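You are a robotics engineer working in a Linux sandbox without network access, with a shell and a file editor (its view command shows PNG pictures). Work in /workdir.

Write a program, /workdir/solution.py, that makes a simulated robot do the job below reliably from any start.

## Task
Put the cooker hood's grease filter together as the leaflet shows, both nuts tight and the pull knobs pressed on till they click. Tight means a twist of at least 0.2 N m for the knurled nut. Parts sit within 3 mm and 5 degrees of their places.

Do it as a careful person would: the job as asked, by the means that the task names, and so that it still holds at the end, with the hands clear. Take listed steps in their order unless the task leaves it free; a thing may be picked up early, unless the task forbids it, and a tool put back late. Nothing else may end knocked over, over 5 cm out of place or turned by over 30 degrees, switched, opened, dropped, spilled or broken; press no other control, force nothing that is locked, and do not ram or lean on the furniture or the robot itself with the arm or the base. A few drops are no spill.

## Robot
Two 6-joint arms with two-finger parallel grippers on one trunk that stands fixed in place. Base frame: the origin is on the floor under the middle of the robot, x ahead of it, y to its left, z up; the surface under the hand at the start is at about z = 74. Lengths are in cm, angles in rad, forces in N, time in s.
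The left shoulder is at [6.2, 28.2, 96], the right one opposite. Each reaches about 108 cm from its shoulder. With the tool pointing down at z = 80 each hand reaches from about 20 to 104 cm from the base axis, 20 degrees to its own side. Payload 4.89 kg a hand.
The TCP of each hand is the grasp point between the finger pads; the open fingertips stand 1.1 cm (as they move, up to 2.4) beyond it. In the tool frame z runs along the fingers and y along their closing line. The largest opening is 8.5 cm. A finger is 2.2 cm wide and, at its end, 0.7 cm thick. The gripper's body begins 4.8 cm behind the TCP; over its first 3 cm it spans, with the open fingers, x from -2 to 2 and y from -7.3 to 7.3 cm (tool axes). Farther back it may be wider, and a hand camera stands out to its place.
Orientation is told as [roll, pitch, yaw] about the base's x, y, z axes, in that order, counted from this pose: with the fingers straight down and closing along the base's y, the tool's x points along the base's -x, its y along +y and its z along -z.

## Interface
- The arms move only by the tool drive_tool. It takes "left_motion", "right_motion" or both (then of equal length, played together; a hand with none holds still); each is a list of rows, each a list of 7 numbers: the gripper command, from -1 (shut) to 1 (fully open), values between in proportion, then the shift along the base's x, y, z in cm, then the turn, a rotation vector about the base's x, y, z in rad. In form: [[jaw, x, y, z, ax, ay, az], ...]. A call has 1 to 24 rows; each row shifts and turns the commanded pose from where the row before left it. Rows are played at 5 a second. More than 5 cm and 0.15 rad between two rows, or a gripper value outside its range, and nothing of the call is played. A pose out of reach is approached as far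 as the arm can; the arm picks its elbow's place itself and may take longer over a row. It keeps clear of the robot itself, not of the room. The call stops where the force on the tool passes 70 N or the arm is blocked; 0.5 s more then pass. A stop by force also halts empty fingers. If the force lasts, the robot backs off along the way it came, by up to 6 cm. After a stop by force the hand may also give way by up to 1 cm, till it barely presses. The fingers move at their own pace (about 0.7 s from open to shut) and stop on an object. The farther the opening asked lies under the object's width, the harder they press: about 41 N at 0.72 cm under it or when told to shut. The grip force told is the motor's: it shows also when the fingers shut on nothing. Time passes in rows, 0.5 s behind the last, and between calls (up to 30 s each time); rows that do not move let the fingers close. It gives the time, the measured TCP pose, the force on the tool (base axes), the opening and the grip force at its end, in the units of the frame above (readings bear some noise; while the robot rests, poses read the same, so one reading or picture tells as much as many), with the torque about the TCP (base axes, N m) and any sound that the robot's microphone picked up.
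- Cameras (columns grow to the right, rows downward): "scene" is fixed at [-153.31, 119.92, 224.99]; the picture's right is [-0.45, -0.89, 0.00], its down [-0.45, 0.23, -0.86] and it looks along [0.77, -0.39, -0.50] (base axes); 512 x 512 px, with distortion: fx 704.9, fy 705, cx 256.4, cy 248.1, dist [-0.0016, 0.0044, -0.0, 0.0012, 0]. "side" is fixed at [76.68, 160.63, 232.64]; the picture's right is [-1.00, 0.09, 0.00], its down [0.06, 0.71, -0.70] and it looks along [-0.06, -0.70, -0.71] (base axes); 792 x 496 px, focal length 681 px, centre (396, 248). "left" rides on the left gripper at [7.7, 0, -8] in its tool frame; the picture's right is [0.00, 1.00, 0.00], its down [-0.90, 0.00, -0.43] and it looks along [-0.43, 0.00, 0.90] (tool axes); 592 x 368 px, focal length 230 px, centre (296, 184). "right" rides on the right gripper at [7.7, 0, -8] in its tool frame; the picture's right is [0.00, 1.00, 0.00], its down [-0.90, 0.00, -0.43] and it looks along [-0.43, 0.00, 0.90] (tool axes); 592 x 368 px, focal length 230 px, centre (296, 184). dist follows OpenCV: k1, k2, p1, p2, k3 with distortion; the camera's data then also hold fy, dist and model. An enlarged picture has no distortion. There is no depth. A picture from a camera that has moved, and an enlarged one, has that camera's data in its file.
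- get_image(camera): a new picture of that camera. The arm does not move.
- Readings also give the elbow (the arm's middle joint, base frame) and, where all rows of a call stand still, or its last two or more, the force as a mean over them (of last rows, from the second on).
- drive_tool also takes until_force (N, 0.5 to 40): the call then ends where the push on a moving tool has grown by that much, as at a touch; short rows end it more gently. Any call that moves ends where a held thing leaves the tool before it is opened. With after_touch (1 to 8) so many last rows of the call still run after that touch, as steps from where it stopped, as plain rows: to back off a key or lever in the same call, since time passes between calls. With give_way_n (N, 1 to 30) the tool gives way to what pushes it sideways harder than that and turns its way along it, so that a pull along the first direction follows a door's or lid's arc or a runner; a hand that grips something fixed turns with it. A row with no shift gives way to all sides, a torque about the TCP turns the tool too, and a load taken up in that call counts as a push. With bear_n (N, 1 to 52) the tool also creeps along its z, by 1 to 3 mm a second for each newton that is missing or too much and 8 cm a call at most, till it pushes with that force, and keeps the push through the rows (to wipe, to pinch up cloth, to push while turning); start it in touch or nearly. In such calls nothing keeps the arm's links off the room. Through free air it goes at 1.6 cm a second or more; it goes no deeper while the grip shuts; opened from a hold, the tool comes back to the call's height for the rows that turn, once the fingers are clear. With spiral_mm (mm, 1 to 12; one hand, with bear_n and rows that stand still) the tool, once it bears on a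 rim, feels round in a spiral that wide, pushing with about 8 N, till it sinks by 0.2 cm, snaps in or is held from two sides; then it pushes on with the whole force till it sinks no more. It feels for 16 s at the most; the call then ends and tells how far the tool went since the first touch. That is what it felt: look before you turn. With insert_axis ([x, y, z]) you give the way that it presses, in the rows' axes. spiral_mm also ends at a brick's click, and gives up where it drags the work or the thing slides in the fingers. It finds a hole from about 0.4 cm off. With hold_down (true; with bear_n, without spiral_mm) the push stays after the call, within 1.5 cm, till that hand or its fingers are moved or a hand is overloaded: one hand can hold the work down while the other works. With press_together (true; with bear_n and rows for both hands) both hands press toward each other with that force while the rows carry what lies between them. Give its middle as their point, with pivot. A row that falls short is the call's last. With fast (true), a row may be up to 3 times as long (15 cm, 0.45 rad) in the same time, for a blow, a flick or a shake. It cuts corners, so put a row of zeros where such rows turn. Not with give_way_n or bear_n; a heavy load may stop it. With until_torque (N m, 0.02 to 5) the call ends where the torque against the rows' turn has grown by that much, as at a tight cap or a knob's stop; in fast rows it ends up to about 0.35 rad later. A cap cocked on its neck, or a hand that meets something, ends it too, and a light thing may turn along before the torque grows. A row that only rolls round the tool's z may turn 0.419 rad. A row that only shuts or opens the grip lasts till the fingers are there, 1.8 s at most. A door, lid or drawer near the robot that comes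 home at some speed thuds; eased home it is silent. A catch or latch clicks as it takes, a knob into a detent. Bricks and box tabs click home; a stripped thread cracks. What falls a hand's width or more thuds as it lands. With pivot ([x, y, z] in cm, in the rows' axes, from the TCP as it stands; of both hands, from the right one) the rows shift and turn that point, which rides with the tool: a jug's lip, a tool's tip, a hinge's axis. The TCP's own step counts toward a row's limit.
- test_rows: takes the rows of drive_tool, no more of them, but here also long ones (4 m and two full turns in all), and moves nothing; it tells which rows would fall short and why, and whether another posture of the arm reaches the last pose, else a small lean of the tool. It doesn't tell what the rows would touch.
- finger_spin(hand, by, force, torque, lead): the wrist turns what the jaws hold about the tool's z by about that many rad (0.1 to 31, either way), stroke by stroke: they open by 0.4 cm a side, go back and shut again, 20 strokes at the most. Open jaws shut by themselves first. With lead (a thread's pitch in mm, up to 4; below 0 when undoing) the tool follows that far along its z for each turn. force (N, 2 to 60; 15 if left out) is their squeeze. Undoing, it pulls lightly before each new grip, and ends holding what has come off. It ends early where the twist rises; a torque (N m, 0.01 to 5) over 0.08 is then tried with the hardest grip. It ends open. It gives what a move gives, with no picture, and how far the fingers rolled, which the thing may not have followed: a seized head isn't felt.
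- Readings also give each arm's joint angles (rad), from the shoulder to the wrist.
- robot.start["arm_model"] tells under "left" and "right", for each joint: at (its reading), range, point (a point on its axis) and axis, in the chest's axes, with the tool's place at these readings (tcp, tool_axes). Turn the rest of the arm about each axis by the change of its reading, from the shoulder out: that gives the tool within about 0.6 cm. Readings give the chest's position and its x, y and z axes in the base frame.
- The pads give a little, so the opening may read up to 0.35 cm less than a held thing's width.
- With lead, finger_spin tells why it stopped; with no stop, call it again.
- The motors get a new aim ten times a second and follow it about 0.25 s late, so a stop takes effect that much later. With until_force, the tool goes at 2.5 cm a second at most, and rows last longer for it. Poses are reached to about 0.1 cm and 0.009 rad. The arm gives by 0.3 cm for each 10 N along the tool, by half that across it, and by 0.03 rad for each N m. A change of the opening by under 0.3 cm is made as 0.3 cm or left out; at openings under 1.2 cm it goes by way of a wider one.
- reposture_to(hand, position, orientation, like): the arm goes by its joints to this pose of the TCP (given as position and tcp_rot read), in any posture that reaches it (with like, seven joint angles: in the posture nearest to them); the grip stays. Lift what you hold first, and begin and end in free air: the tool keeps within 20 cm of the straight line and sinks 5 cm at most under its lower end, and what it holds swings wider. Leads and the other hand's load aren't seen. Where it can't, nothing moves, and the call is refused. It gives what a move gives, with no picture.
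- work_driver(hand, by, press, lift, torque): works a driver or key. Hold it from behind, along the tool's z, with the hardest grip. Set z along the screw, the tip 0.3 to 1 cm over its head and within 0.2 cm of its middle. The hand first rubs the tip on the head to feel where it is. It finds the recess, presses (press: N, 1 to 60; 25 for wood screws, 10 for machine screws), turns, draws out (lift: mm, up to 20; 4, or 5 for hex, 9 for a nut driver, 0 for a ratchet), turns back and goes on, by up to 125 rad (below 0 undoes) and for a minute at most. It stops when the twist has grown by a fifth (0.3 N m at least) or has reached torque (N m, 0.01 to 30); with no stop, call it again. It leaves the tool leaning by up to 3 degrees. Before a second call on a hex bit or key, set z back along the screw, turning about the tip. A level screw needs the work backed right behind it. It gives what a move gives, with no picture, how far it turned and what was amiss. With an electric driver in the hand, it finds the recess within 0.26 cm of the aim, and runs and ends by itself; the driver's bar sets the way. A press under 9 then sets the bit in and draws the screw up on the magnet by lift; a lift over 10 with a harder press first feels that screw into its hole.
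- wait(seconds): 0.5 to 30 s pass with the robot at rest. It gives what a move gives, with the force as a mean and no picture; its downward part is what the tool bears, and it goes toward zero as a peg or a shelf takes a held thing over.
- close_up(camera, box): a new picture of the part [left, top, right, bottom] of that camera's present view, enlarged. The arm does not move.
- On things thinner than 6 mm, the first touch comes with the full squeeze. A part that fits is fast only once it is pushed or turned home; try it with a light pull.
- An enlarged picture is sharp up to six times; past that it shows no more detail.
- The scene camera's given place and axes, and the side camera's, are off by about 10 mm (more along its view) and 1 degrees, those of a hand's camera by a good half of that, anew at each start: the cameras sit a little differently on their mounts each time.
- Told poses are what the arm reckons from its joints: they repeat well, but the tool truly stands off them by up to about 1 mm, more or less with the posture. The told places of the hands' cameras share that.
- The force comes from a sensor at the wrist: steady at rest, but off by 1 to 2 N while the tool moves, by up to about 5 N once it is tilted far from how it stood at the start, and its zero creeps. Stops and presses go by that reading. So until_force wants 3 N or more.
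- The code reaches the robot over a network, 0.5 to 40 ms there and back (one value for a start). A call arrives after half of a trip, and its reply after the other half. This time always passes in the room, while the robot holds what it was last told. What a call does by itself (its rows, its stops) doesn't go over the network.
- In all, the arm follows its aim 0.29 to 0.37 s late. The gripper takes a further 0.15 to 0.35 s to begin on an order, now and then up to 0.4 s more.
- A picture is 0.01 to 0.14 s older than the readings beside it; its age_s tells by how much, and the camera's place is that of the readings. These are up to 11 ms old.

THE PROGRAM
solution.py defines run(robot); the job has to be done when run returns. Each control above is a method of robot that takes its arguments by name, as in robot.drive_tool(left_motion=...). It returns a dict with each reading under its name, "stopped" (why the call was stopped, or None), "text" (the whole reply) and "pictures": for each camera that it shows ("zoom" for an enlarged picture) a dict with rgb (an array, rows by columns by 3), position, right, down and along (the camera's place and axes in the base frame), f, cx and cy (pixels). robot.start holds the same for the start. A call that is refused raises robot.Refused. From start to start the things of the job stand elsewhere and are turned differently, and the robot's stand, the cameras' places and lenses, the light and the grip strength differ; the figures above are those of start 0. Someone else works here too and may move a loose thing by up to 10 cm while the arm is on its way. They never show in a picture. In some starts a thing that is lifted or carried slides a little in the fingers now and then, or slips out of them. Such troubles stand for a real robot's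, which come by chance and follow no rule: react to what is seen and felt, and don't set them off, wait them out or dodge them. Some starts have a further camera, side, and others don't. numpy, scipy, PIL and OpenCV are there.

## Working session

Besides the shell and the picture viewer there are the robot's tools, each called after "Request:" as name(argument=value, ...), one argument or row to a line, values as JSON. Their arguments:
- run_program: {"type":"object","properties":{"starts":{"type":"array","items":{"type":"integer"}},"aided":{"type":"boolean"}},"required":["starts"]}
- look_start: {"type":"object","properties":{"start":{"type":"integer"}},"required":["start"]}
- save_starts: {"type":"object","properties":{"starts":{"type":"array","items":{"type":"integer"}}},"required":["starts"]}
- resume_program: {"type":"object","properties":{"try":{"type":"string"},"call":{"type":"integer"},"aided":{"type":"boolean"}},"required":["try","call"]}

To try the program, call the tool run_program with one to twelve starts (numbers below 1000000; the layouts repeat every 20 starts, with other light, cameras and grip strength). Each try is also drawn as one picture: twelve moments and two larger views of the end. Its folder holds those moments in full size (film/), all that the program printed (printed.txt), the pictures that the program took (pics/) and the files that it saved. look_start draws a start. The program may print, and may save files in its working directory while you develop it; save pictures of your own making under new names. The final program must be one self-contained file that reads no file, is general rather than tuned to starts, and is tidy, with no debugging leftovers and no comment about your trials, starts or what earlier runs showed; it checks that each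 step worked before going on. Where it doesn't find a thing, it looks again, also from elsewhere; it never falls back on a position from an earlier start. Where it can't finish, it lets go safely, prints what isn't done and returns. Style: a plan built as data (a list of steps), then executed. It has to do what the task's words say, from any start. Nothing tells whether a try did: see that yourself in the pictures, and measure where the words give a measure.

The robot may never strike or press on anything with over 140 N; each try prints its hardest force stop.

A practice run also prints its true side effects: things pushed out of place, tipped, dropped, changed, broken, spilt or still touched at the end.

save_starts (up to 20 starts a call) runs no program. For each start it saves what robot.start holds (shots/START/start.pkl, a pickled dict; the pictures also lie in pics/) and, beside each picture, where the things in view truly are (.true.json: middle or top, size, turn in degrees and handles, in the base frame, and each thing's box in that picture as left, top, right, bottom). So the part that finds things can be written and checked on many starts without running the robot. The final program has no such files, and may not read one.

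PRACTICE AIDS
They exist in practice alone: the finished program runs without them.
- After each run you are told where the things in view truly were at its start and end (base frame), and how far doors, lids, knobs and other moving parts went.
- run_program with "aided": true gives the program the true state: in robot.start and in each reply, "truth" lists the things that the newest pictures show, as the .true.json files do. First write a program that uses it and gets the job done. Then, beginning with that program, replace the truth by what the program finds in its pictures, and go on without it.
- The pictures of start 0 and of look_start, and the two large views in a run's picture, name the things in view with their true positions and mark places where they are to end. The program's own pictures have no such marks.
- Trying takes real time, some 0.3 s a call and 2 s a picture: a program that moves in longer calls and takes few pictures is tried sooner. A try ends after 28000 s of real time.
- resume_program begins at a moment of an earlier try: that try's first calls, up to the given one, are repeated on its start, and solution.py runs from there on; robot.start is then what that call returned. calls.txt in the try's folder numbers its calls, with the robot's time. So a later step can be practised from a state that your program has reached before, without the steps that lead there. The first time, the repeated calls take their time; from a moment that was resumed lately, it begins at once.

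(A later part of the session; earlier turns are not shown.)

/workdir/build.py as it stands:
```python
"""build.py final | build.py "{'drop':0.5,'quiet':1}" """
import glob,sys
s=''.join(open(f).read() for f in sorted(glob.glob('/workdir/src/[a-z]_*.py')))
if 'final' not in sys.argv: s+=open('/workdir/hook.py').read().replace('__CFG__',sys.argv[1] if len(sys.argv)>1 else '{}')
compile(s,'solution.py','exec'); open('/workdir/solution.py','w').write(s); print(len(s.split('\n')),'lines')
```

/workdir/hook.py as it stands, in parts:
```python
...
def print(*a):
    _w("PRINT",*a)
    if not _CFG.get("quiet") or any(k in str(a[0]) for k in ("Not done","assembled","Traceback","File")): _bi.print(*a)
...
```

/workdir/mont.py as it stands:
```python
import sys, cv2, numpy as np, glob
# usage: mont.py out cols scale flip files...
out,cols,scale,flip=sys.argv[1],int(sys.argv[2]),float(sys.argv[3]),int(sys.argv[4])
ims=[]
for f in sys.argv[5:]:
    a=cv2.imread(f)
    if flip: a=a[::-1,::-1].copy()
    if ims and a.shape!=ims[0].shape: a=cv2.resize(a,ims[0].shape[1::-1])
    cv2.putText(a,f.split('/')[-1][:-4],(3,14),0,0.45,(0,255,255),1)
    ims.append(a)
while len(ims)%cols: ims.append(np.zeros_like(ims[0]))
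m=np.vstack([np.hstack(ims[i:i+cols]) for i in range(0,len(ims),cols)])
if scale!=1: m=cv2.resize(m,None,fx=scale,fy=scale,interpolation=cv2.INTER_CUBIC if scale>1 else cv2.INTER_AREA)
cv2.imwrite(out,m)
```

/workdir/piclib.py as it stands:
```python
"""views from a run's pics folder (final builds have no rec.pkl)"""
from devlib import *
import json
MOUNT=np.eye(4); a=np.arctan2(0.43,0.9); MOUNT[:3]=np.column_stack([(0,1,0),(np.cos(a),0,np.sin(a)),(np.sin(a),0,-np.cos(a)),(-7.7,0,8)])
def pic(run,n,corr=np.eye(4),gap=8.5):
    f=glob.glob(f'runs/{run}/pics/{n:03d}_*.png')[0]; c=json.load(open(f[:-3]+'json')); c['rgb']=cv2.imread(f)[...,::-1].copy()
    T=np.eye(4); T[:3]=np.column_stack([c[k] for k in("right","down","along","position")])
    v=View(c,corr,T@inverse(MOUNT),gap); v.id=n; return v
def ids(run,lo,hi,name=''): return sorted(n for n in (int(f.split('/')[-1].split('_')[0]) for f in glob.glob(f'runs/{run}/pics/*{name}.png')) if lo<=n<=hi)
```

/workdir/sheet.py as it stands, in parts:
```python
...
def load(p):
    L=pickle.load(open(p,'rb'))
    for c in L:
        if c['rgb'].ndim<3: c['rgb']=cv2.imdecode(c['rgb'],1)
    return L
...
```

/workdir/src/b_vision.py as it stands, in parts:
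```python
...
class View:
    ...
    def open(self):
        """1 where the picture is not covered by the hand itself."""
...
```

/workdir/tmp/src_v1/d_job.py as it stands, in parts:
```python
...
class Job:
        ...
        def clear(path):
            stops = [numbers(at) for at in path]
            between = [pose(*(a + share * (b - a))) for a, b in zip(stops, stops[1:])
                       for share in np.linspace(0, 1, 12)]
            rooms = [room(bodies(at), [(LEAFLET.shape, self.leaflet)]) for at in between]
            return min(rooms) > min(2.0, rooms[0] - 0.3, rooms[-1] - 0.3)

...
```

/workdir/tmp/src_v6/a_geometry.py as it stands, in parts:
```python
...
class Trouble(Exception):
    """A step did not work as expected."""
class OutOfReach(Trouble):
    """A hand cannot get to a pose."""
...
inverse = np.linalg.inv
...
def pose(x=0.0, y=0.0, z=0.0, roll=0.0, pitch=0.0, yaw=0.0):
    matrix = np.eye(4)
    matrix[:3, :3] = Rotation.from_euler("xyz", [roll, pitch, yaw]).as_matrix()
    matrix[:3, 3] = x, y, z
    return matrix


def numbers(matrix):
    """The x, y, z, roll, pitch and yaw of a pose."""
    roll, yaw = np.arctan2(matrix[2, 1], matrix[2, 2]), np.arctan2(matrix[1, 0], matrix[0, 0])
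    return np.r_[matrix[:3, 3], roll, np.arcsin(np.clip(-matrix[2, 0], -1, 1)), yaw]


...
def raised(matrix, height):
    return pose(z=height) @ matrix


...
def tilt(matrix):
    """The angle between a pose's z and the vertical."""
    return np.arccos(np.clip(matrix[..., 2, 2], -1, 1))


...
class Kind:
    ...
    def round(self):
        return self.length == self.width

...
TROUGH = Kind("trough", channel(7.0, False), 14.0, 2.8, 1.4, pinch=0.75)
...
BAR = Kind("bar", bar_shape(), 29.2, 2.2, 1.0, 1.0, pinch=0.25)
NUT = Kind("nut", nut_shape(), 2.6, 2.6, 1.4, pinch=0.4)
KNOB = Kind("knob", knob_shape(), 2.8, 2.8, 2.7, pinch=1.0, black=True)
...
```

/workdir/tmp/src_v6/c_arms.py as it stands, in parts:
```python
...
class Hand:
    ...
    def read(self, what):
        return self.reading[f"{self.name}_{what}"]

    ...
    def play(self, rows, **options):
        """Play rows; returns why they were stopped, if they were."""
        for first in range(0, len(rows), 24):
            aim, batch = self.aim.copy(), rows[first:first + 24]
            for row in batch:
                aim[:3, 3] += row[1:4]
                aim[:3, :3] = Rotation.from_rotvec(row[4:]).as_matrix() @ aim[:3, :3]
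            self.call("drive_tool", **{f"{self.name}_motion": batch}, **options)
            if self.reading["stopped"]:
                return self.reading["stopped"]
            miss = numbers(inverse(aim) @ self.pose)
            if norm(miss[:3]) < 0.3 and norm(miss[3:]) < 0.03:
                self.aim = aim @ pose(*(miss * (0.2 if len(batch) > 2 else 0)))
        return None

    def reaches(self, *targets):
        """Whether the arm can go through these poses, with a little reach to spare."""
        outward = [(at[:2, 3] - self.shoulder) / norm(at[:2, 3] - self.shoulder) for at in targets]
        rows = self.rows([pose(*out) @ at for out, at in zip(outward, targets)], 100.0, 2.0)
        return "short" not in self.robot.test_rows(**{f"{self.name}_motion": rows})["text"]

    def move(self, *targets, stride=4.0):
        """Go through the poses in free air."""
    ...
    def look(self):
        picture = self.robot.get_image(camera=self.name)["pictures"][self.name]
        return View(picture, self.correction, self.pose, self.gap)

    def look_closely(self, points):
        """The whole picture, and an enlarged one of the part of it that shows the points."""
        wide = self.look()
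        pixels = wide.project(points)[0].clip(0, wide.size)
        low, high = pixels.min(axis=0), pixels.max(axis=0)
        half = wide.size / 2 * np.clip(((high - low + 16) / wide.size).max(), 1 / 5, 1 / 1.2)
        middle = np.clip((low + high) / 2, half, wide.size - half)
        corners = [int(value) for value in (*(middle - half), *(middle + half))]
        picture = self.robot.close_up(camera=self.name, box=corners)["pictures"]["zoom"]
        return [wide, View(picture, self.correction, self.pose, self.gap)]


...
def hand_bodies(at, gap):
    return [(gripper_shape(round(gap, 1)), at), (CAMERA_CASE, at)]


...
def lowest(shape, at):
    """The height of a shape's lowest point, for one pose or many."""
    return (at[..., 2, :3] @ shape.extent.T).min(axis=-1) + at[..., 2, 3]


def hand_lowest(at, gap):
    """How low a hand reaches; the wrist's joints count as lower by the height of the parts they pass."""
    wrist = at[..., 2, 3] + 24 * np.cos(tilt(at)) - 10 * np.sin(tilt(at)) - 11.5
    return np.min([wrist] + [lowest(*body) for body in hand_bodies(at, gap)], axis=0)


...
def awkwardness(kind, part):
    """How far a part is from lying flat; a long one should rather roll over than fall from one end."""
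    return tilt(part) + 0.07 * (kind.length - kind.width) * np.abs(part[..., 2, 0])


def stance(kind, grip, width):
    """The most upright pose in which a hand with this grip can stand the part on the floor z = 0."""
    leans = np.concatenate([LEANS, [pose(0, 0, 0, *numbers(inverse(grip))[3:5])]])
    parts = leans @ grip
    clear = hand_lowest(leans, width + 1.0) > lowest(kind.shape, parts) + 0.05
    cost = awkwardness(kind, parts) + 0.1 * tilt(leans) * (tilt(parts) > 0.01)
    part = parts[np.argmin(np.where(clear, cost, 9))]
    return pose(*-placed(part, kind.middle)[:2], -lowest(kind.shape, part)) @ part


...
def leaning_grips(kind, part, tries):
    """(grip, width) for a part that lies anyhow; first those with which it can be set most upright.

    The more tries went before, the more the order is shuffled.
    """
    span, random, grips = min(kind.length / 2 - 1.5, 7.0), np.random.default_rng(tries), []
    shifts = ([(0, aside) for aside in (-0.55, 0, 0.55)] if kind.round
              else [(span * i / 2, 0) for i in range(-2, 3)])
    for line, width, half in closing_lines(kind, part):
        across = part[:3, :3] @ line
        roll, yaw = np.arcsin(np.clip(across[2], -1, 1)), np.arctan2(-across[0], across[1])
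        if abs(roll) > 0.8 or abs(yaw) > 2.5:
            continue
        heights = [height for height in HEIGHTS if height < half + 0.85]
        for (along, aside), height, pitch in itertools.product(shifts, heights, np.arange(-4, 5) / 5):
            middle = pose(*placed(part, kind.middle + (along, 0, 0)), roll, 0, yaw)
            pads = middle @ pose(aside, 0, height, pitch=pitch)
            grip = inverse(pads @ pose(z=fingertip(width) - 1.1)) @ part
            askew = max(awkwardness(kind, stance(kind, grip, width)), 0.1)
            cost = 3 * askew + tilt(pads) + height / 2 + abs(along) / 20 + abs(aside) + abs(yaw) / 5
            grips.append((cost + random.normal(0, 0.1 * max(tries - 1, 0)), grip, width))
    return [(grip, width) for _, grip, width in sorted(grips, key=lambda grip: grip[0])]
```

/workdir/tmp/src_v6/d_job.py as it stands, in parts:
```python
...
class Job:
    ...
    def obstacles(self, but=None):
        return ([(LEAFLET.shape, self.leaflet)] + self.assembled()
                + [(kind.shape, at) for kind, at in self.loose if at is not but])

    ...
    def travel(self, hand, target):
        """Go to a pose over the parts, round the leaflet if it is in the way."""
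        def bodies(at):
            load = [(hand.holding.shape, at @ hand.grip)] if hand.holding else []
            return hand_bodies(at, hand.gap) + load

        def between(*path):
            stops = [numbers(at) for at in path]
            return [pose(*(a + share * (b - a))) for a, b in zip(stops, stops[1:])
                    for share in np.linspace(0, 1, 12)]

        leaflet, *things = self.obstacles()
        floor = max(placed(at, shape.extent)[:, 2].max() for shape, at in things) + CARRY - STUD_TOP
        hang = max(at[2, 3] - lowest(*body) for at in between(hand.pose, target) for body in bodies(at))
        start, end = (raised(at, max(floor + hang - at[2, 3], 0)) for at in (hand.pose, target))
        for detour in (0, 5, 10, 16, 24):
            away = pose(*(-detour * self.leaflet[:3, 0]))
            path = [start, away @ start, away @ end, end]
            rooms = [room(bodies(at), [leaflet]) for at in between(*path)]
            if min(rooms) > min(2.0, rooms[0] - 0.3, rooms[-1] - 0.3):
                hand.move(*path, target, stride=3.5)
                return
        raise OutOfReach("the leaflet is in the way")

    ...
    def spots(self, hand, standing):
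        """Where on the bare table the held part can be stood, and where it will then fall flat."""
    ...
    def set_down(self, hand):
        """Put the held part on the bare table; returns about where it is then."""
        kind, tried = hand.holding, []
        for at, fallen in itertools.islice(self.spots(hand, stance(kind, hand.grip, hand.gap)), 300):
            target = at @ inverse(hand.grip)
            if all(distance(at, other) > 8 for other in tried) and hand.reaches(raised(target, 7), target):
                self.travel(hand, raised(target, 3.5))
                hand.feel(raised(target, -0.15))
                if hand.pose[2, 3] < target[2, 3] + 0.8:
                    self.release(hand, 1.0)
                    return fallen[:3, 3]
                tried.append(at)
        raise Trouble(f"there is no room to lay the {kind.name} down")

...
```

```bash
cd /workdir; cat runs/035_start131/printed.txt; awk '{print $1,$2,$4}' runs/035_start131/calls.txt | awk '$1>380 && $1<700' | awk '{if($3!=p){printf "\n%s %s %s",$1,$2,$3} else printf "+"; p=$3}' | tr '\n' ';' | sed 's/drive_tool/D/g; s/test_rows/t/g; s/get_image/I/g; s/close_up/Z/g'; echo; python3 - <<'EOF'
from piclib import *
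R='035_start131'
for n in ids(R,400,800):
    f=glob.glob(f'runs/{R}/pics/{n:03d}_*.png')[0]
    if 'zoom' in f: continue
    print(n,f.split('_')[-1][0],numbers(pic(R,n).hand).round(2).tolist())
EOF
ls runs/035_start131/film
```

```text
second nut tight: the nut slipped out of the fingers
second nut tight: the right hand was stopped in row 17 (right hand): the force on the tool passed its limit at 144 N (the readings are from after the stop); the commanded pose is now the measured one
the right hand was stopped in row 10 (right hand): the force on the tool passed its limit at 159 N (the readings are from after the stop); the commanded pose is now the measured one
The filter is assembled.
;381 506.1 D;382 506.1 I;383 506.1 Z;384 507.2 D++++++++;393 525.0 I;394 525.0 Z;395 528.1 D+;397 531.1 t;398 533.3 D+;400 537.5 I;401 538.5 D+;403 541.3 I;404 541.3 Z;405 542.4 D++;408 548.0 I;409 548.0 Z;410 550.1 D;411 550.1 I;412 550.2 Z;413 551.2 D++++;418 625.4 finger_spin+++;422 762.9 D+++;426 771.9 I;427 771.9 Z;428 772.1 t;429 774.3 D+;431 777.7 I;432 778.7 D+;434 781.5 I;435 781.5 Z;436 782.6 D++++++;443 795.6 t;444 797.4 D;445 797.4 I;446 797.4 t;447 799.2 D;448 799.2 I;449 799.2 t;450 801.0 D;451 801.0 I;452 804.0 D;453 804.0 t;454 805.8 D;455 805.8 I;456 805.9 t;457 807.6 D;458 807.7 I;459 807.7 t;460 809.5 D;461 809.5 I;462 812.5 D;463 812.5 t;464 815.5 D;465 815.5 I;466 815.5 t;467 817.5 D;468 817.5 I;469 817.5 t;470 819.3 D;471 819.3 I;472 819.4 t;473 822.5 D;474 822.5 I;475 822.5 t;476 824.7 D;477 824.7 I;478 825.9 D;479 825.9 t;480 828.9 D;481 828.9 I;482 829.0 t;483 831.0 D;484 831.0 I;485 831.0 t;486 832.8 D;487 832.8 I;488 832.8 t;489 835.8 D;490 835.8 I;491 835.8 t;492 838.0 D;493 838.0 I;494 843.0 D;495 843.0 I;496 843.0 t;497 847.2 D;498 847.2 I;499 847.2 Z;500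 847.2 t;501 849.6 D;502 849.7 I;503 849.7 Z;504 849.7 t;505 853.3 D;506 853.3 I;507 853.3 Z;508 853.4 t;509 855.8 D;510 855.8 I;511 855.8 Z;512 855.8 t;513 858.0 D;514 858.0 I;515 858.0 Z;516 858.1 t;517 861.9 D;518 861.9 I;519 861.9 Z;520 871.8 t;521 874.0 D++++;526 884.7 t;527 890.1 D+;529 894.6 t;530 897.1 D+++++++;538 912.5 t;539 914.3 D;540 914.3 I;541 914.3 t;542 916.1 D;543 916.1 I;544 916.1 t;545 917.9 D;546 917.9 I;547 920.9 D;548 920.9 t;549 922.7 D;550 922.7 I;551 922.7 t;552 924.5 D;553 924.5 I;554 924.6 t;555 926.2 D;556 926.2 I;557 929.2 D;558 929.2 t;559 932.2 D;560 932.2 I;561 932.2 t;562 934.2 D;563 934.2 I;564 934.2 t;565 936.0 D;566 936.0 I;567 936.0 t;568 939.0 D;569 939.0 I;570 939.0 t;571 941.2 D;572 941.2 I;573 942.5 D;574 942.5 t;575 945.5 D;576 945.5 I;577 945.5 t;578 947.3 D;579 947.3 I;580 947.3 t;581 949.1 D;582 949.1 I;583 949.1 t;584 952.2 D;585 952.3 I;586 952.3 t;587 954.5 D;588 954.5 I;589 958.8 D;590 958.8 I;591 958.8 t;592 963.0 D;593 963.0 I;594 963.0 Z;595 963.0 t;596 965.5 D;597 965.5 I;598 965.5 Z;599 965.5 t;600 969.1 D;601 969.1 I;602 969.1 Z;603 969.2 t;604 971.6 D;605 971.6 I;606 971.6 Z;607 971.6 t;608 973.8 D;609 973.8 I;610 973.8 Z;611 973.9 t;612 977.7 D;613 977.7 I;614 977.7 Z;615 986.7 t;616 988.9 D++++;621 1000.7 t;622 1004.9 D+++++;628 1018.1 I;629 1018.1 t;630 1023.0 D;631 1023.0 I;632 1023.0 Z;633 1023.0 t;634 1025.4 D;635 1025.4 I;636 1025.4 Z;637 1025.4 t;638 1029.1 D;639 1029.1 I;640 1029.1 Z;641 1029.1 t;642 1031.5 D;643 1031.5 I;644 1031.5 Z;645 1031.5 t;646 1033.8 D;647 1033.8 I;648 1033.8 Z;649 1033.8 t;650 1037.6 D;651 1037.6 I;652 1037.6 Z;653 1046.7 D+;655 1049.5 t;656 1051.7 D+;658 1057.1 I;659 1058.1 D+;661 1060.9 I;662 1060.9 Z;663 1061.9 D++;666 1068.0 I;667 1068.0 Z;668 1070.1 D;669 1070.1 I;670 1070.1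 Z;671 1071.2 D++;674 1142.0 finger_spin++;677 1244.5 D++++++++;686 1262.0 I;687 1262.0 Z;688 1264.7 D+;690 1267.3 t;691 1269.5 D+;693 1274.1 I;694 1275.2 D+;696 1278.0 I;697 1278.0 Z;698 1279.0 D+
403 r [67.12, 7.65, 87.17, -0.0, 0.0, -0.14]
410 l [55.08, 7.47, 82.68, -0.0, -0.0, -1.55]
413 l [55.09, 7.45, 76.7, -0.0, -0.0, -1.55]
418 l [69.47, 10.16, 83.21, -0.0, 0.0, -1.71]
422 l [68.8, 6.24, 82.13, 0.01, 0.0, -1.72]
433 l [66.83, 6.55, 87.0, -0.0, 0.0, -0.15]
441 r [77.76, -29.99, 82.84, -0.0, 0.0, 0.0]
444 r [77.86, -30.02, 76.91, -0.0, 0.0, 0.0]
449 r [62.84, -6.52, 83.41, 0.0, -0.0, -0.14]
452 r [67.03, -7.05, 82.25, 0.0, -0.0, -0.14]
470 r [65.04, -6.65, 87.15, -0.0, 0.0, -0.14]
476 r [75.43, -35.61, 82.94, 0.0, -0.0, -0.0]
479 r [75.47, -35.62, 76.91, 0.0, 0.0, -0.0]
490 l [47.9, 29.88, 105.92, -0.0, 0.0, 0.01]
493 l [65.94, 29.9, 105.94, -0.0, 0.0, 0.01]
496 l [81.96, 29.9, 105.88, -0.0, 0.0, 0.01]
500 r [47.96, -29.94, 106.2, -0.0, 0.0, 0.0]
503 r [65.94, -30.03, 106.16, -0.0, 0.0, 0.0]
506 r [81.98, -29.99, 106.15, -0.0, 0.0, 0.0]
510 l [41.97, 7.86, 105.97, 0.0, 0.0, -0.0]
513 l [62.04, 7.92, 105.92, -0.0, 0.0, -0.0]
517 l [78.01, 11.92, 105.94, -0.0, 0.0, -0.0]
520 l [71.95, 54.9, 106.02, -0.0, 0.0, -0.0]
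523 l [46.05, 54.87, 106.0, -0.0, -0.0, -0.0]
527 r [42.0, -7.94, 106.18, -0.0, 0.0, 0.0]
530 r [62.0, -8.01, 106.19, -0.0, 0.0, 0.0]
533 r [78.03, -12.02, 106.17, -0.0, 0.0, 0.0]
536 r [71.94, -55.01, 106.19, 0.0, 0.0, -0.0]
539 r [45.99, -54.99, 106.15, -0.0, -0.0, -0.0]
541 r [46.03, -54.99, 106.15, -0.0, 0.0, -0.0]
544 r [71.74, -21.83, 91.86, 0.0, -0.01, 1.2]
548 r [69.55, -27.49, 89.44, -0.0, -0.41, 1.2]
552 r [63.67, -18.97, 89.49, -0.0, -0.41, 0.0]
556 r [69.81, -19.03, 91.85, 0.0, -0.0, 0.0]
560 r [74.76, -18.99, 92.04, 0.0, 0.3, 0.0]
564 r [70.76, -15.84, 91.71, 0.0, -0.05, -1.0]
587 l [47.97, 29.97, 105.94, -0.0, 0.0, -0.0]
590 l [66.0, 29.95, 105.97, -0.0, 0.0, -0.0]
594 l [81.99, 29.92, 105.93, -0.0, 0.0, -0.0]
598 r [47.97, -29.92, 106.15, -0.0, -0.0, -0.0]
601 r [66.04, -29.97, 106.08, -0.0, -0.0, 0.0]
604 r [81.98, -29.92, 106.07, -0.0, 0.0, 0.0]
608 l [42.02, 7.96, 105.99, -0.0, 0.0, -0.0]
611 l [62.0, 7.99, 105.98, -0.0, 0.0, -0.0]
614 l [78.04, 11.99, 105.95, -0.0, 0.0, -0.0]
617 l [72.04, 54.98, 105.97, -0.0, 0.0, -0.0]
620 l [45.94, 54.94, 105.97, -0.0, -0.0, -0.0]
624 r [42.03, -7.93, 106.13, -0.0, 0.0, -0.0]
627 r [62.13, -7.98, 106.15, -0.0, 0.0, -0.0]
630 r [78.08, -12.02, 106.1, -0.0, 0.0, -0.0]
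633 r [72.02, -54.99, 106.11, -0.0, 0.0, -0.0]
636 r [46.06, -54.92, 106.08, -0.0, -0.0, -0.0]
638 r [46.1, -54.93, 106.09, -0.0, 0.0, -0.0]
641 r [55.45, -14.34, 91.93, 0.0, -0.0, 1.2]
645 r [53.3, -20.06, 89.46, 0.01, -0.4, 1.2]
650 r [47.49, -11.55, 89.54, 0.01, -0.4, -0.0]
654 r [53.58, -11.52, 91.92, 0.0, -0.0, -0.0]
658 r [58.49, -11.53, 92.11, 0.0, 0.29, 0.0]
662 r [54.57, -8.36, 91.68, 0.0, -0.05, -1.0]
677 r [50.06, -13.05, 94.09, -0.0, -0.8, -0.0]
681 r [55.29, -14.28, 92.0, 0.0, -0.01, 1.2]
685 r [53.17, -20.04, 89.48, -0.0, -0.4, 1.2]
689 r [47.35, -11.46, 89.47, -0.0, -0.41, 0.0]
693 r [53.43, -11.48, 91.89, -0.0, -0.01, 0.0]
697 r [58.34, -11.46, 92.1, -0.0, 0.3, 0.0]
701 r [54.39, -8.12, 91.73, 0.0, -0.06, -1.0]
708 l [56.18, -11.67, 82.81, 0.0, 0.0, 0.15]
711 l [56.05, -11.65, 76.89, 0.0, 0.0, 0.15]
716 l [66.79, 20.21, 83.44, -0.0, -0.0, -0.15]
719 l [70.9, 19.58, 82.2, -0.0, 0.0, -0.15]
738 l [68.83, 19.9, 87.09, 0.0, 0.0, -0.15]
746 r [66.58, -7.02, 86.36, -0.0, -0.0, -0.15]
749 r [66.72, -6.94, 80.38, -0.0, 0.0, -0.15]
763 r [64.7, -6.71, 87.1, -0.0, 0.0, -0.15]
770 l [67.83, 27.25, 83.32, 0.0, -0.0, 0.0]
773 l [67.87, 27.23, 77.39, 0.0, -0.0, 0.0]
778 l [63.93, 0.98, 83.96, -0.0, 0.0, -0.15]
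781 l [67.76, 0.43, 82.4, -0.01, -0.01, -0.16]
797 l [71.72, 34.76, 83.34, -0.0, 0.0, 0.0]
800 l [71.74, 34.75, 77.45, -0.0, 0.0, 0.0]
00_0s.png
01_37s.png
02_104s.png
03_132s.png
04_187s.png
05_265s.png
06_366s.png
07_506s.png
08_819s.png
09_969s.png
10_1206s.png
11_1405s.png
```

View /workdir/runs/035_start131/film.png

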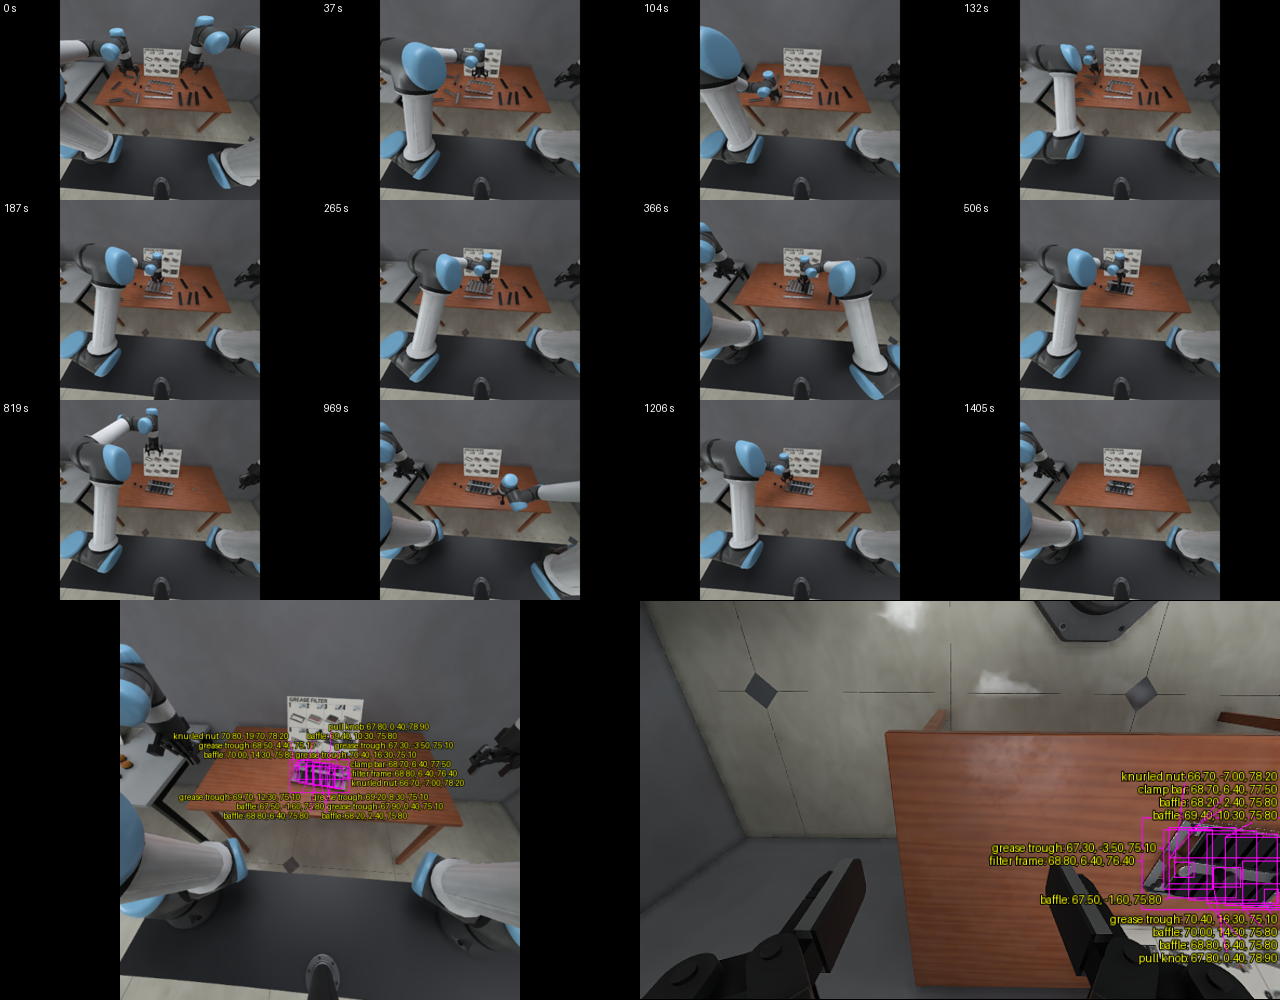

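```bash
cd /workdir; sed -n 519,538p runs/035_start131/calls.txt; cat > solution.py <<'EOF'
def run(robot):
    s = robot.start
    print({k: v for k, v in s.items() if k.startswith("right") or k in ("stopped", "t")})
    for cam in ("scene", "side", "right", "left"):
        try:
            robot.get_image(camera=cam)
        except robot.Refused:
            print("no", cam)
EOF
P=runs/035_start131/pics; python3 mont.py tmp/m.png 3 0.8 1 $P/545_zoom.png $P/549_zoom.png $P/557_zoom.png $P/642_zoom.png $P/646_zoom.png $P/655_zoom.png
```

```text
519 861.9 s close_up
520 871.8 s test_rows
521 874.0 s drive_tool
522 876.6 s drive_tool
523 880.0 s drive_tool
524 882.2 s drive_tool
525 884.2 s drive_tool
526 884.7 s test_rows
527 890.1 s drive_tool
528 894.0 s drive_tool
529 894.6 s test_rows
530 897.1 s drive_tool
531 897.9 s drive_tool
532 900.3 s drive_tool
533 902.3 s drive_tool
534 903.5 s drive_tool
535 906.3 s drive_tool
536 911.7 s drive_tool
537 912.5 s drive_tool
538 912.5 s test_rows
```

Request:
resume_program(
  try="035_start131",
  call=528,
)

```text
start 131: the program ran to its end; ended at 894 s after 4 calls; force stops 1, the hardest at 144 N; side effects: baffle nut is still touched; picture: runs/036_start131/film.png
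truly, at the start (base frame, cm): filter frame middle [68.9, 6.6, 76.4], turned -98.0 degrees; grease trough middle [54.0, 28.0, 74.7], turned 94.0 degrees; grease trough middle [59.8, 39.2, 74.7], turned 150.0 degrees; grease trough middle [48.8, 48.2, 74.7], turned -167.0 degrees; grease trough middle [82.6, 34.3, 74.7], turned 90.0 degrees; grease trough middle [68.6, 55.3, 74.7], turned -109.0 degrees; grease trough middle [84.6, 46.1, 74.7], turned 164.0 degrees; baffle middle [55.3, -14.7, 74.7], turned -87.0 degrees; baffle middle [65.8, -43.3, 74.7], turned -75.0 degrees; baffle middle [57.0, -31.1, 74.7], turned -96.0 degrees; baffle middle [76.6, -20.3, 74.7], turned -70.0 degrees; baffle middle [56.1, -24.0, 74.7], turned 76.0 degrees; clamp bar middle [55.2, 7.5, 75.0], turned -89.0 degrees; knurled nut middle [75.4, -35.6, 74.7], turned 22.0 degrees; pull knob middle [67.9, 27.3, 75.4], turned 53.0 degrees; knurled nut middle [77.9, -30.0, 74.7], turned 173.0 degrees
truly, at the end (base frame, cm): filter frame middle [68.8, 6.4, 76.4], turned -99.0 degrees; grease trough middle [70.4, 16.3, 75.1], turned 81.0 degrees; grease trough middle [69.2, 8.3, 75.1], turned 81.0 degrees; grease trough middle [67.9, 0.4, 75.1], turned -99.0 degrees; grease trough middle [69.7, 12.3, 75.1], turned 81.0 degrees; grease trough middle [67.3, -3.5, 75.1], turned -99.0 degrees; grease trough middle [68.5, 4.4, 75.1], turned 81.0 degrees; baffle middle [67.6, -1.6, 75.8], turned -99.0 degrees; baffle middle [70.1, 14.3, 75.8], turned -99.0 degrees; baffle middle [69.4, 10.3, 75.8], turned -99.0 degrees; baffle middle [68.2, 2.4, 75.8], turned -99.0 degrees; baffle middle [68.9, 6.4, 75.8], turned 81.0 degrees; clamp bar middle [68.8, 6.4, 77.5], turned -99.0 degrees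; knurled nut middle [56.5, -11.4, 81.4], turned -96.0 degrees; pull knob middle [67.9, 27.3, 75.4], turned 53.0 degrees; knurled nut middle [66.7, -7.0, 78.2], turned -132.0 degrees
{'stopped': 'stopped in row 17 (right hand): the force on the tool passed its limit at 144 N (the readings are from after the stop); the commanded pose is now the measured one', 't': 894.0, 'right_position': [54.88, -11.23, 81.48], 'right_tcp_rot': [-0.855, -1.29, 0.743], 'right_ft_force': [2.0, 0.3, -7.9], 'right_moment': [-0.06, -0.68, 0.02], 'right_finger_gap': 2.61, 'right_grip_force': 47.7, 'right_joint angles': [0.607, 1.096, 0.0, 2.049, 4.472, 2.293, -0.051], 'right_elbow': [36.6, -19.8, 115.41], "right joints allow a turn about the tool's z of": [2.967, -2.967]}
no side
```

View /workdir/tmp/m.png

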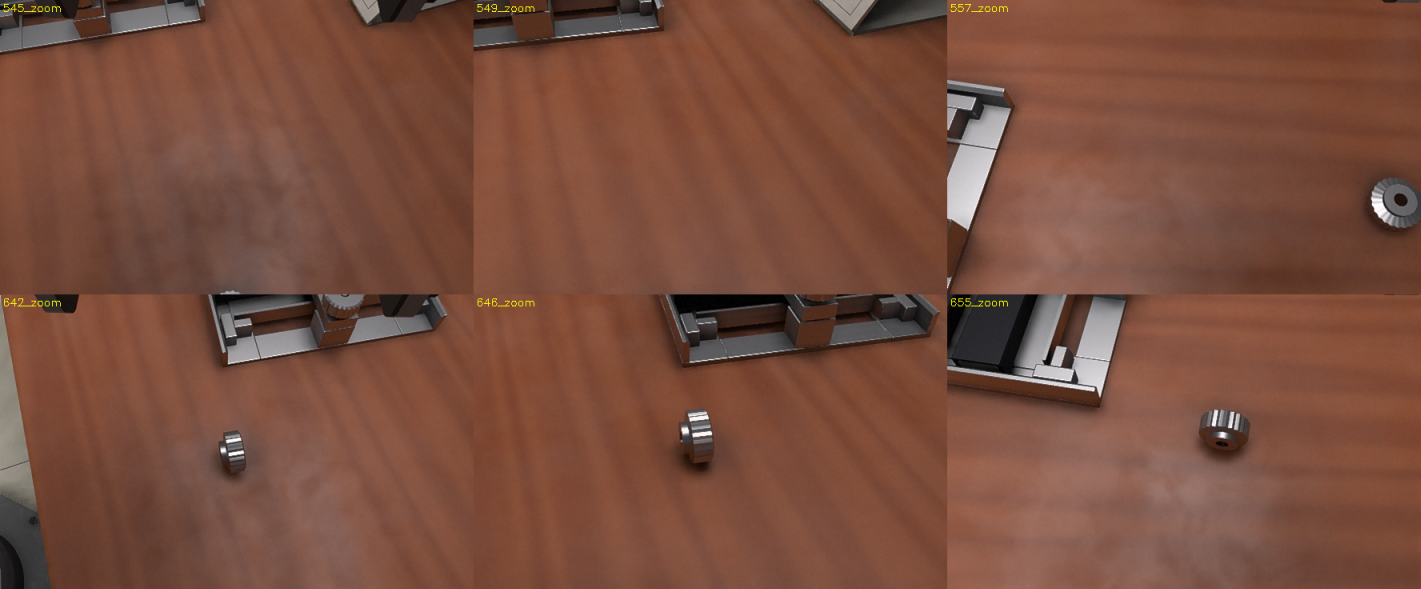

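```bash
cd /workdir; python3 build.py final; ls runs/036_start131/pics | grep png | sort -n | tail -4; ls runs/036_start131/film; P=runs/036_start131/pics; python3 - <<'EOF'
import cv2,glob,numpy as np
P='/workdir/runs/036_start131/pics/'
fs=sorted(glob.glob(P+'*.png'),key=lambda f:int(f.split('/')[-1].split('_')[0]))[-3:]
ims=[cv2.imread(f) for f in fs]; print(fs,[i.shape for i in ims])
sc=ims[0]; h,w=sc.shape[:2]
sc=cv2.resize(sc[int(.2*h):int(.7*h),int(.3*w):],None,fx=736/(int(.7*h)-int(.2*h)),fy=736/(int(.7*h)-int(.2*h)),interpolation=cv2.INTER_CUBIC)[:736]
cv2.imwrite('/workdir/tmp/m.png',np.hstack([sc,np.vstack([ims[1],ims[2][::-1,::-1]])]))
EOF
python3 - <<'EOF'
from piclib import *
at=pose(54.88,-11.23,81.48,-0.855,-1.29,0.743); print(at,tilt(at),hand_lowest(at,2.6),[lowest(*b) for b in hand_bodies(at,2.6)])
d=load('shots/11/start.pkl') if 0 else pickle.load(open('shots/11/start.pkl','rb')); m=d['arm_model']['right']; print(m)
EOF
```

```text
1560 lines
577_scene.png
578_right.png
579_left.png
00_0s.png
01_25s.png
02_91s.png
03_118s.png
04_149s.png
05_187s.png
06_265s.png
07_329s.png
08_407s.png
09_506s.png
10_819s.png
11_894s.png
['/workdir/runs/036_start131/pics/577_scene.png', '/workdir/runs/036_start131/pics/578_right.png', '/workdir/runs/036_start131/pics/579_left.png'] [(512, 512, 3), (368, 592, 3), (368, 592, 3)]
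[[  0.204   0.09   -0.975  54.88 ]
 [  0.187   0.974   0.129 -11.23 ]
 [  0.961  -0.209   0.182  81.48 ]
 [  0.      0.      0.      1.   ]] 1.3879269532167604 64.51118493727449 [np.float64(78.20262807348959), np.float64(72.81401092288176)]
{'at': [0.18727, 0.15848, 0.0, 1.7113, 1.86995, 1.57062, 0.1864], 'range': [[-2.96706, 2.96706], [-1.65806, 1.95477], [0.0, 0.0], [0.03491, 2.86234], [-1.15192, 4.76475], [-2.96706, 2.96706], [-3.05433, 3.05433]], 'point': [[6.0, -42.0, 0.0], [3.43, -28.44, 0.0], [3.43, -28.44, 0.0], [12.46, -40.06, 41.97], [49.27, -33.09, 30.42], [46.91, -20.61, 30.42], [56.73, -18.75, 20.42]], 'axis': [[0.0, 0.0, 1.0], [-0.1861, 0.9825, 0.0], [0.0, 0.0, 0.0], [-0.1861, 0.9825, 0.0], [0.1861, -0.9825, 0.0], [-0.9825, -0.1861, -0.0002], [0.0002, 0.0002, -1.0]], 'slides': [False, False, False, False, False, False, False], 'tcp': [56.73, -18.75, 6.22], 'tool_axes': [[-1.0, -0.0008, -0.0002], [-0.0008, 1.0, 0.0002], [0.0002, 0.0002, -1.0]]}
```

View /workdir/tmp/m.png

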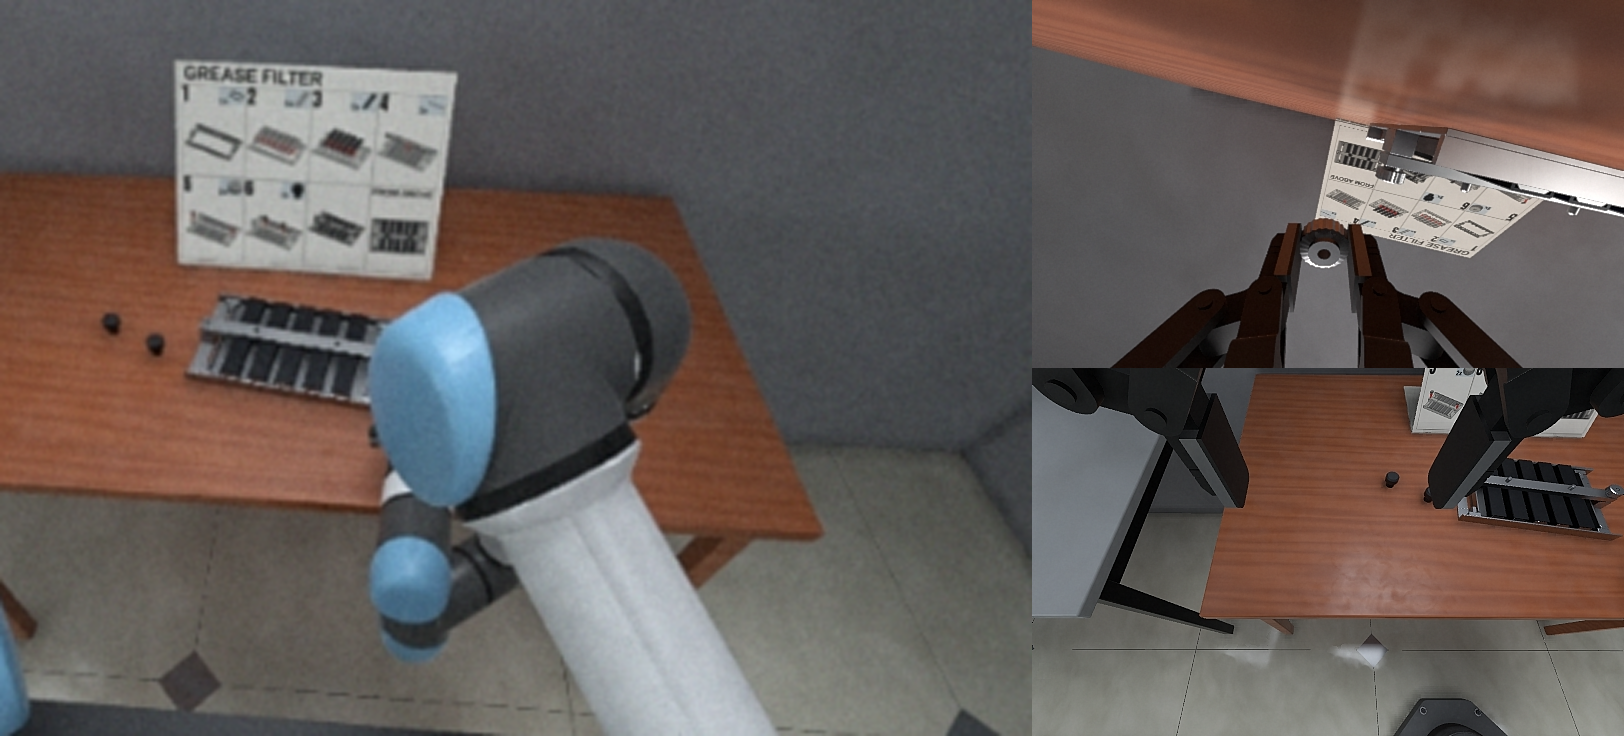

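```bash
cd /workdir; cat > t22.py <<'EOF'
from devlib import *
def resting(kind,roll,pitch=0,yaw=0.3):
    at=pose(roll=roll,pitch=pitch,yaw=yaw); return pose(70,-20,74-lowest(kind.shape,at))@at
for kind in (NUT,KNOB,TROUGH,BAR):
  for name,roll,yaw in (('flipped',np.pi,0.3),('side',np.pi/2,0.3),('side',np.pi/2,1.7),('side',np.pi/2,-1.5),('upright',0,0.3)):
    part=resting(kind,roll,0,yaw); t=time.process_time(); G=leaning_grips(kind,part,0); ok=[]
    for g,w in G:
        grasp=part@inverse(g)
        if any(hand_lowest(grasp,w+o)>74.1 for o in (1.6,.9,.45)):
            st=stance(kind,g,w); h=st@inverse(g); ok.append((round(float(tilt(st)),2),round(float(hand_lowest(h,w+1.0)),2),round(float(hand_lowest(h,w)),2)))
    print(kind.name,name,yaw,len(G),len(ok),'invalid',sum(o[1]<0 for o in ok),ok[:3],'%.1fs'%(time.process_time()-t))
EOF
python3 t22.py; python3 - <<'EOF'
def edit(p,pairs):
    s=open(p).read()
    for a,b in pairs:
        assert s.count(a)==1,a
        s=s.replace(a,b)
    open(p,'w').write(s)
edit('/workdir/src/c_arms.py',[
('''    """The most upright pose in which a hand with this grip can stand the part on the floor z = 0."""
''','''    """The most upright pose, if any, in which a hand with this grip can stand the part on z = 0."""
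'''),
('''    cost = awkwardness(kind, parts) + 0.1 * tilt(leans) * (tilt(parts) > 0.01)
    part = parts[np.argmin(np.where(clear, cost, 9))]
''','''    if not clear.any():
        return None
    cost = awkwardness(kind, parts) + 0.1 * tilt(leans) * (tilt(parts) > 0.01)
    part = parts[np.argmin(np.where(clear, cost, np.inf))]
'''),
('''            askew = max(awkwardness(kind, stance(kind, grip, width)), 0.1)
''','''            standing = stance(kind, grip, width)
            if standing is None:
                continue
            askew = max(awkwardness(kind, standing), 0.1)
''')])
edit('/workdir/src/d_job.py',[
('''        kind, tried = hand.holding, []
        for at, fallen in itertools.islice(self.spots(hand, stance(kind, hand.grip, hand.gap)), 300):
''','''        kind, tried = hand.holding, []
        standing = stance(kind, hand.grip, hand.gap)
        if standing is None:
            raise Trouble(f"the {kind.name} cannot be stood on the table with this grip")
        for at, fallen in itertools.islice(self.spots(hand, standing), 300):
'''),
('''        """Go to a pose over the parts, round the leaflet if it is in the way."""''',
 '''        """Go over the parts, round the leaflet if it is in the way, and slowly down to a pose."""'''),
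('''        leaflet, *things = self.obstacles()
''','''        if hand_lowest(target, hand.gap) < hand.table + 0.5:
            raise OutOfReach("the table is in the way")
        leaflet, *things = self.obstacles()
'''),
('''        for detour in (0, 5, 10, 16, 24):
''','''        descent = [raised(target, height) for height in np.arange(end[2, 3] - target[2, 3] - 1, 0, -1.0)]
        for detour in (0, 5, 10, 16, 24):
'''),
("hand.move(*path, target, stride=3.5)","hand.move(*path, *descent, target, stride=3.5)")])
EOF
echo ---- after; python3 t22.py
```

```text
nut flipped 0.3 1080 690 invalid 0 [(1.74, 0.05, -0.01), (1.74, 0.05, -0.01), (1.74, 0.05, -0.01)] 0.7s
nut side 0.3 324 108 invalid 0 [(0.37, 0.07, 0.01), (0.27, 0.12, 0.06), (0.27, 0.08, 0.01)] 0.2s
nut side 1.7 162 54 invalid 0 [(0.37, 0.07, 0.01), (0.27, 0.12, 0.06), (0.27, 0.08, 0.01)] 0.1s
nut side -1.5 162 54 invalid 0 [(0.37, 0.07, 0.01), (0.27, 0.12, 0.06), (0.27, 0.08, 0.01)] 0.1s
nut upright 0.3 1080 690 invalid 0 [(0.0, 0.39, 0.3), (0.0, 0.39, 0.3), (0.0, 0.39, 0.3)] 0.7s
knob flipped 0.3 1080 780 invalid 0 [(1.74, 0.1, 0.03), (1.74, 0.1, 0.03), (1.74, 0.1, 0.03)] 0.7s
knob side 0.3 324 108 invalid 0 [(0.0, 0.51, 0.44), (0.17, 0.69, 0.62), (0.0, 0.51, 0.44)] 0.2s
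knob side 1.7 162 54 invalid 0 [(0.0, 0.51, 0.44), (0.17, 0.69, 0.62), (0.0, 0.51, 0.44)] 0.1s
knob side -1.5 162 54 invalid 0 [(0.0, 0.51, 0.44), (0.17, 0.69, 0.62), (0.0, 0.51, 0.44)] 0.1s
knob upright 0.3 1080 1080 invalid 0 [(0.0, 1.3, 1.2), (0.0, 1.3, 1.2), (0.0, 1.3, 1.2)] 0.8s
trough flipped 0.3 180 115 invalid 0 [(1.2, 0.9, 0.9), (1.2, 0.9, 0.9), (1.24, 0.16, 0.16)] 0.1s
trough side 0.3 225 225 invalid 0 [(0.78, 0.13, 0.46), (0.78, 0.41, 0.74), (0.78, 0.41, 0.74)] 0.1s
trough side 1.7 450 450 invalid 0 [(0.78, 0.13, 0.46), (0.78, 0.13, 0.46), (0.78, 0.41, 0.74)] 0.3s
trough side -1.5 450 450 invalid 0 [(0.78, 0.13, 0.46), (0.78, 0.13, 0.46), (0.78, 0.41, 0.74)] 0.3s
trough upright 0.3 180 115 invalid 0 [(0.0, 0.4, 0.3), (0.0, 0.4, 0.3), (0.0, 0.4, 0.3)] 0.1s
bar flipped 0.3 180 180 invalid 0 [(2.34, 0.33, 0.64), (2.34, 0.68, 0.99), (2.34, 0.68, 0.99)] 0.1s
bar side 0.3 225 195 invalid 0 [(0.77, 0.06, 0.4), (0.78, 0.71, 1.06), (0.79, 0.05, 0.39)] 0.1s
bar side 1.7 450 390 invalid 0 [(0.77, 0.06, 0.4), (0.77, 0.06, 0.4), (0.78, 0.71, 1.06)] 0.3s
bar side -1.5 450 390 invalid 0 [(0.77, 0.06, 0.4), (0.77, 0.06, 0.4), (0.78, 0.71, 1.06)] 0.3s
bar upright 0.3 180 75 invalid 0 [(0.0, 0.17, 0.1), (0.0, 0.47, 0.4), (0.0, 0.17, 0.1)] 0.1s
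---- after
nut flipped 0.3 1070 690 invalid 0 [(1.74, 0.05, -0.01), (1.74, 0.05, -0.01), (1.74, 0.05, -0.01)] 0.7s
nut side 0.3 324 108 invalid 0 [(0.37, 0.07, 0.01), (0.27, 0.12, 0.06), (0.27, 0.08, 0.01)] 0.2s
nut side 1.7 162 54 invalid 0 [(0.37, 0.07, 0.01), (0.27, 0.12, 0.06), (0.27, 0.08, 0.01)] 0.1s
nut side -1.5 162 54 invalid 0 [(0.37, 0.07, 0.01), (0.27, 0.12, 0.06), (0.27, 0.08, 0.01)] 0.1s
nut upright 0.3 1010 690 invalid 0 [(0.0, 0.39, 0.3), (0.0, 0.39, 0.3), (0.0, 0.39, 0.3)] 0.7s
knob flipped 0.3 1080 780 invalid 0 [(1.74, 0.1, 0.03), (1.74, 0.1, 0.03), (1.74, 0.1, 0.03)] 0.7s
knob side 0.3 324 108 invalid 0 [(0.0, 0.51, 0.44), (0.17, 0.69, 0.62), (0.0, 0.51, 0.44)] 0.2s
knob side 1.7 162 54 invalid 0 [(0.0, 0.51, 0.44), (0.17, 0.69, 0.62), (0.0, 0.51, 0.44)] 0.1s
knob side -1.5 162 54 invalid 0 [(0.0, 0.51, 0.44), (0.17, 0.69, 0.62), (0.0, 0.51, 0.44)] 0.1s
knob upright 0.3 1080 1080 invalid 0 [(0.0, 1.3, 1.2), (0.0, 1.3, 1.2), (0.0, 1.3, 1.2)] 0.8s
trough flipped 0.3 180 115 invalid 0 [(1.2, 0.9, 0.9), (1.2, 0.9, 0.9), (1.24, 0.16, 0.16)] 0.1s
trough side 0.3 225 225 invalid 0 [(0.78, 0.13, 0.46), (0.78, 0.41, 0.74), (0.78, 0.41, 0.74)] 0.1s
trough side 1.7 450 450 invalid 0 [(0.78, 0.13, 0.46), (0.78, 0.13, 0.46), (0.78, 0.41, 0.74)] 0.3s
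trough side -1.5 450 450 invalid 0 [(0.78, 0.13, 0.46), (0.78, 0.13, 0.46), (0.78, 0.41, 0.74)] 0.3s
trough upright 0.3 180 115 invalid 0 [(0.0, 0.4, 0.3), (0.0, 0.4, 0.3), (0.0, 0.4, 0.3)] 0.1s
bar flipped 0.3 180 180 invalid 0 [(2.34, 0.33, 0.64), (2.34, 0.68, 0.99), (2.34, 0.68, 0.99)] 0.1s
bar side 0.3 225 195 invalid 0 [(0.77, 0.06, 0.4), (0.78, 0.71, 1.06), (0.79, 0.05, 0.39)] 0.1s
bar side 1.7 450 390 invalid 0 [(0.77, 0.06, 0.4), (0.77, 0.06, 0.4), (0.78, 0.71, 1.06)] 0.3s
bar side -1.5 450 390 invalid 0 [(0.77, 0.06, 0.4), (0.77, 0.06, 0.4), (0.78, 0.71, 1.06)] 0.3s
bar upright 0.3 180 75 invalid 0 [(0.0, 0.17, 0.1), (0.0, 0.47, 0.4), (0.0, 0.17, 0.1)] 0.1s
```

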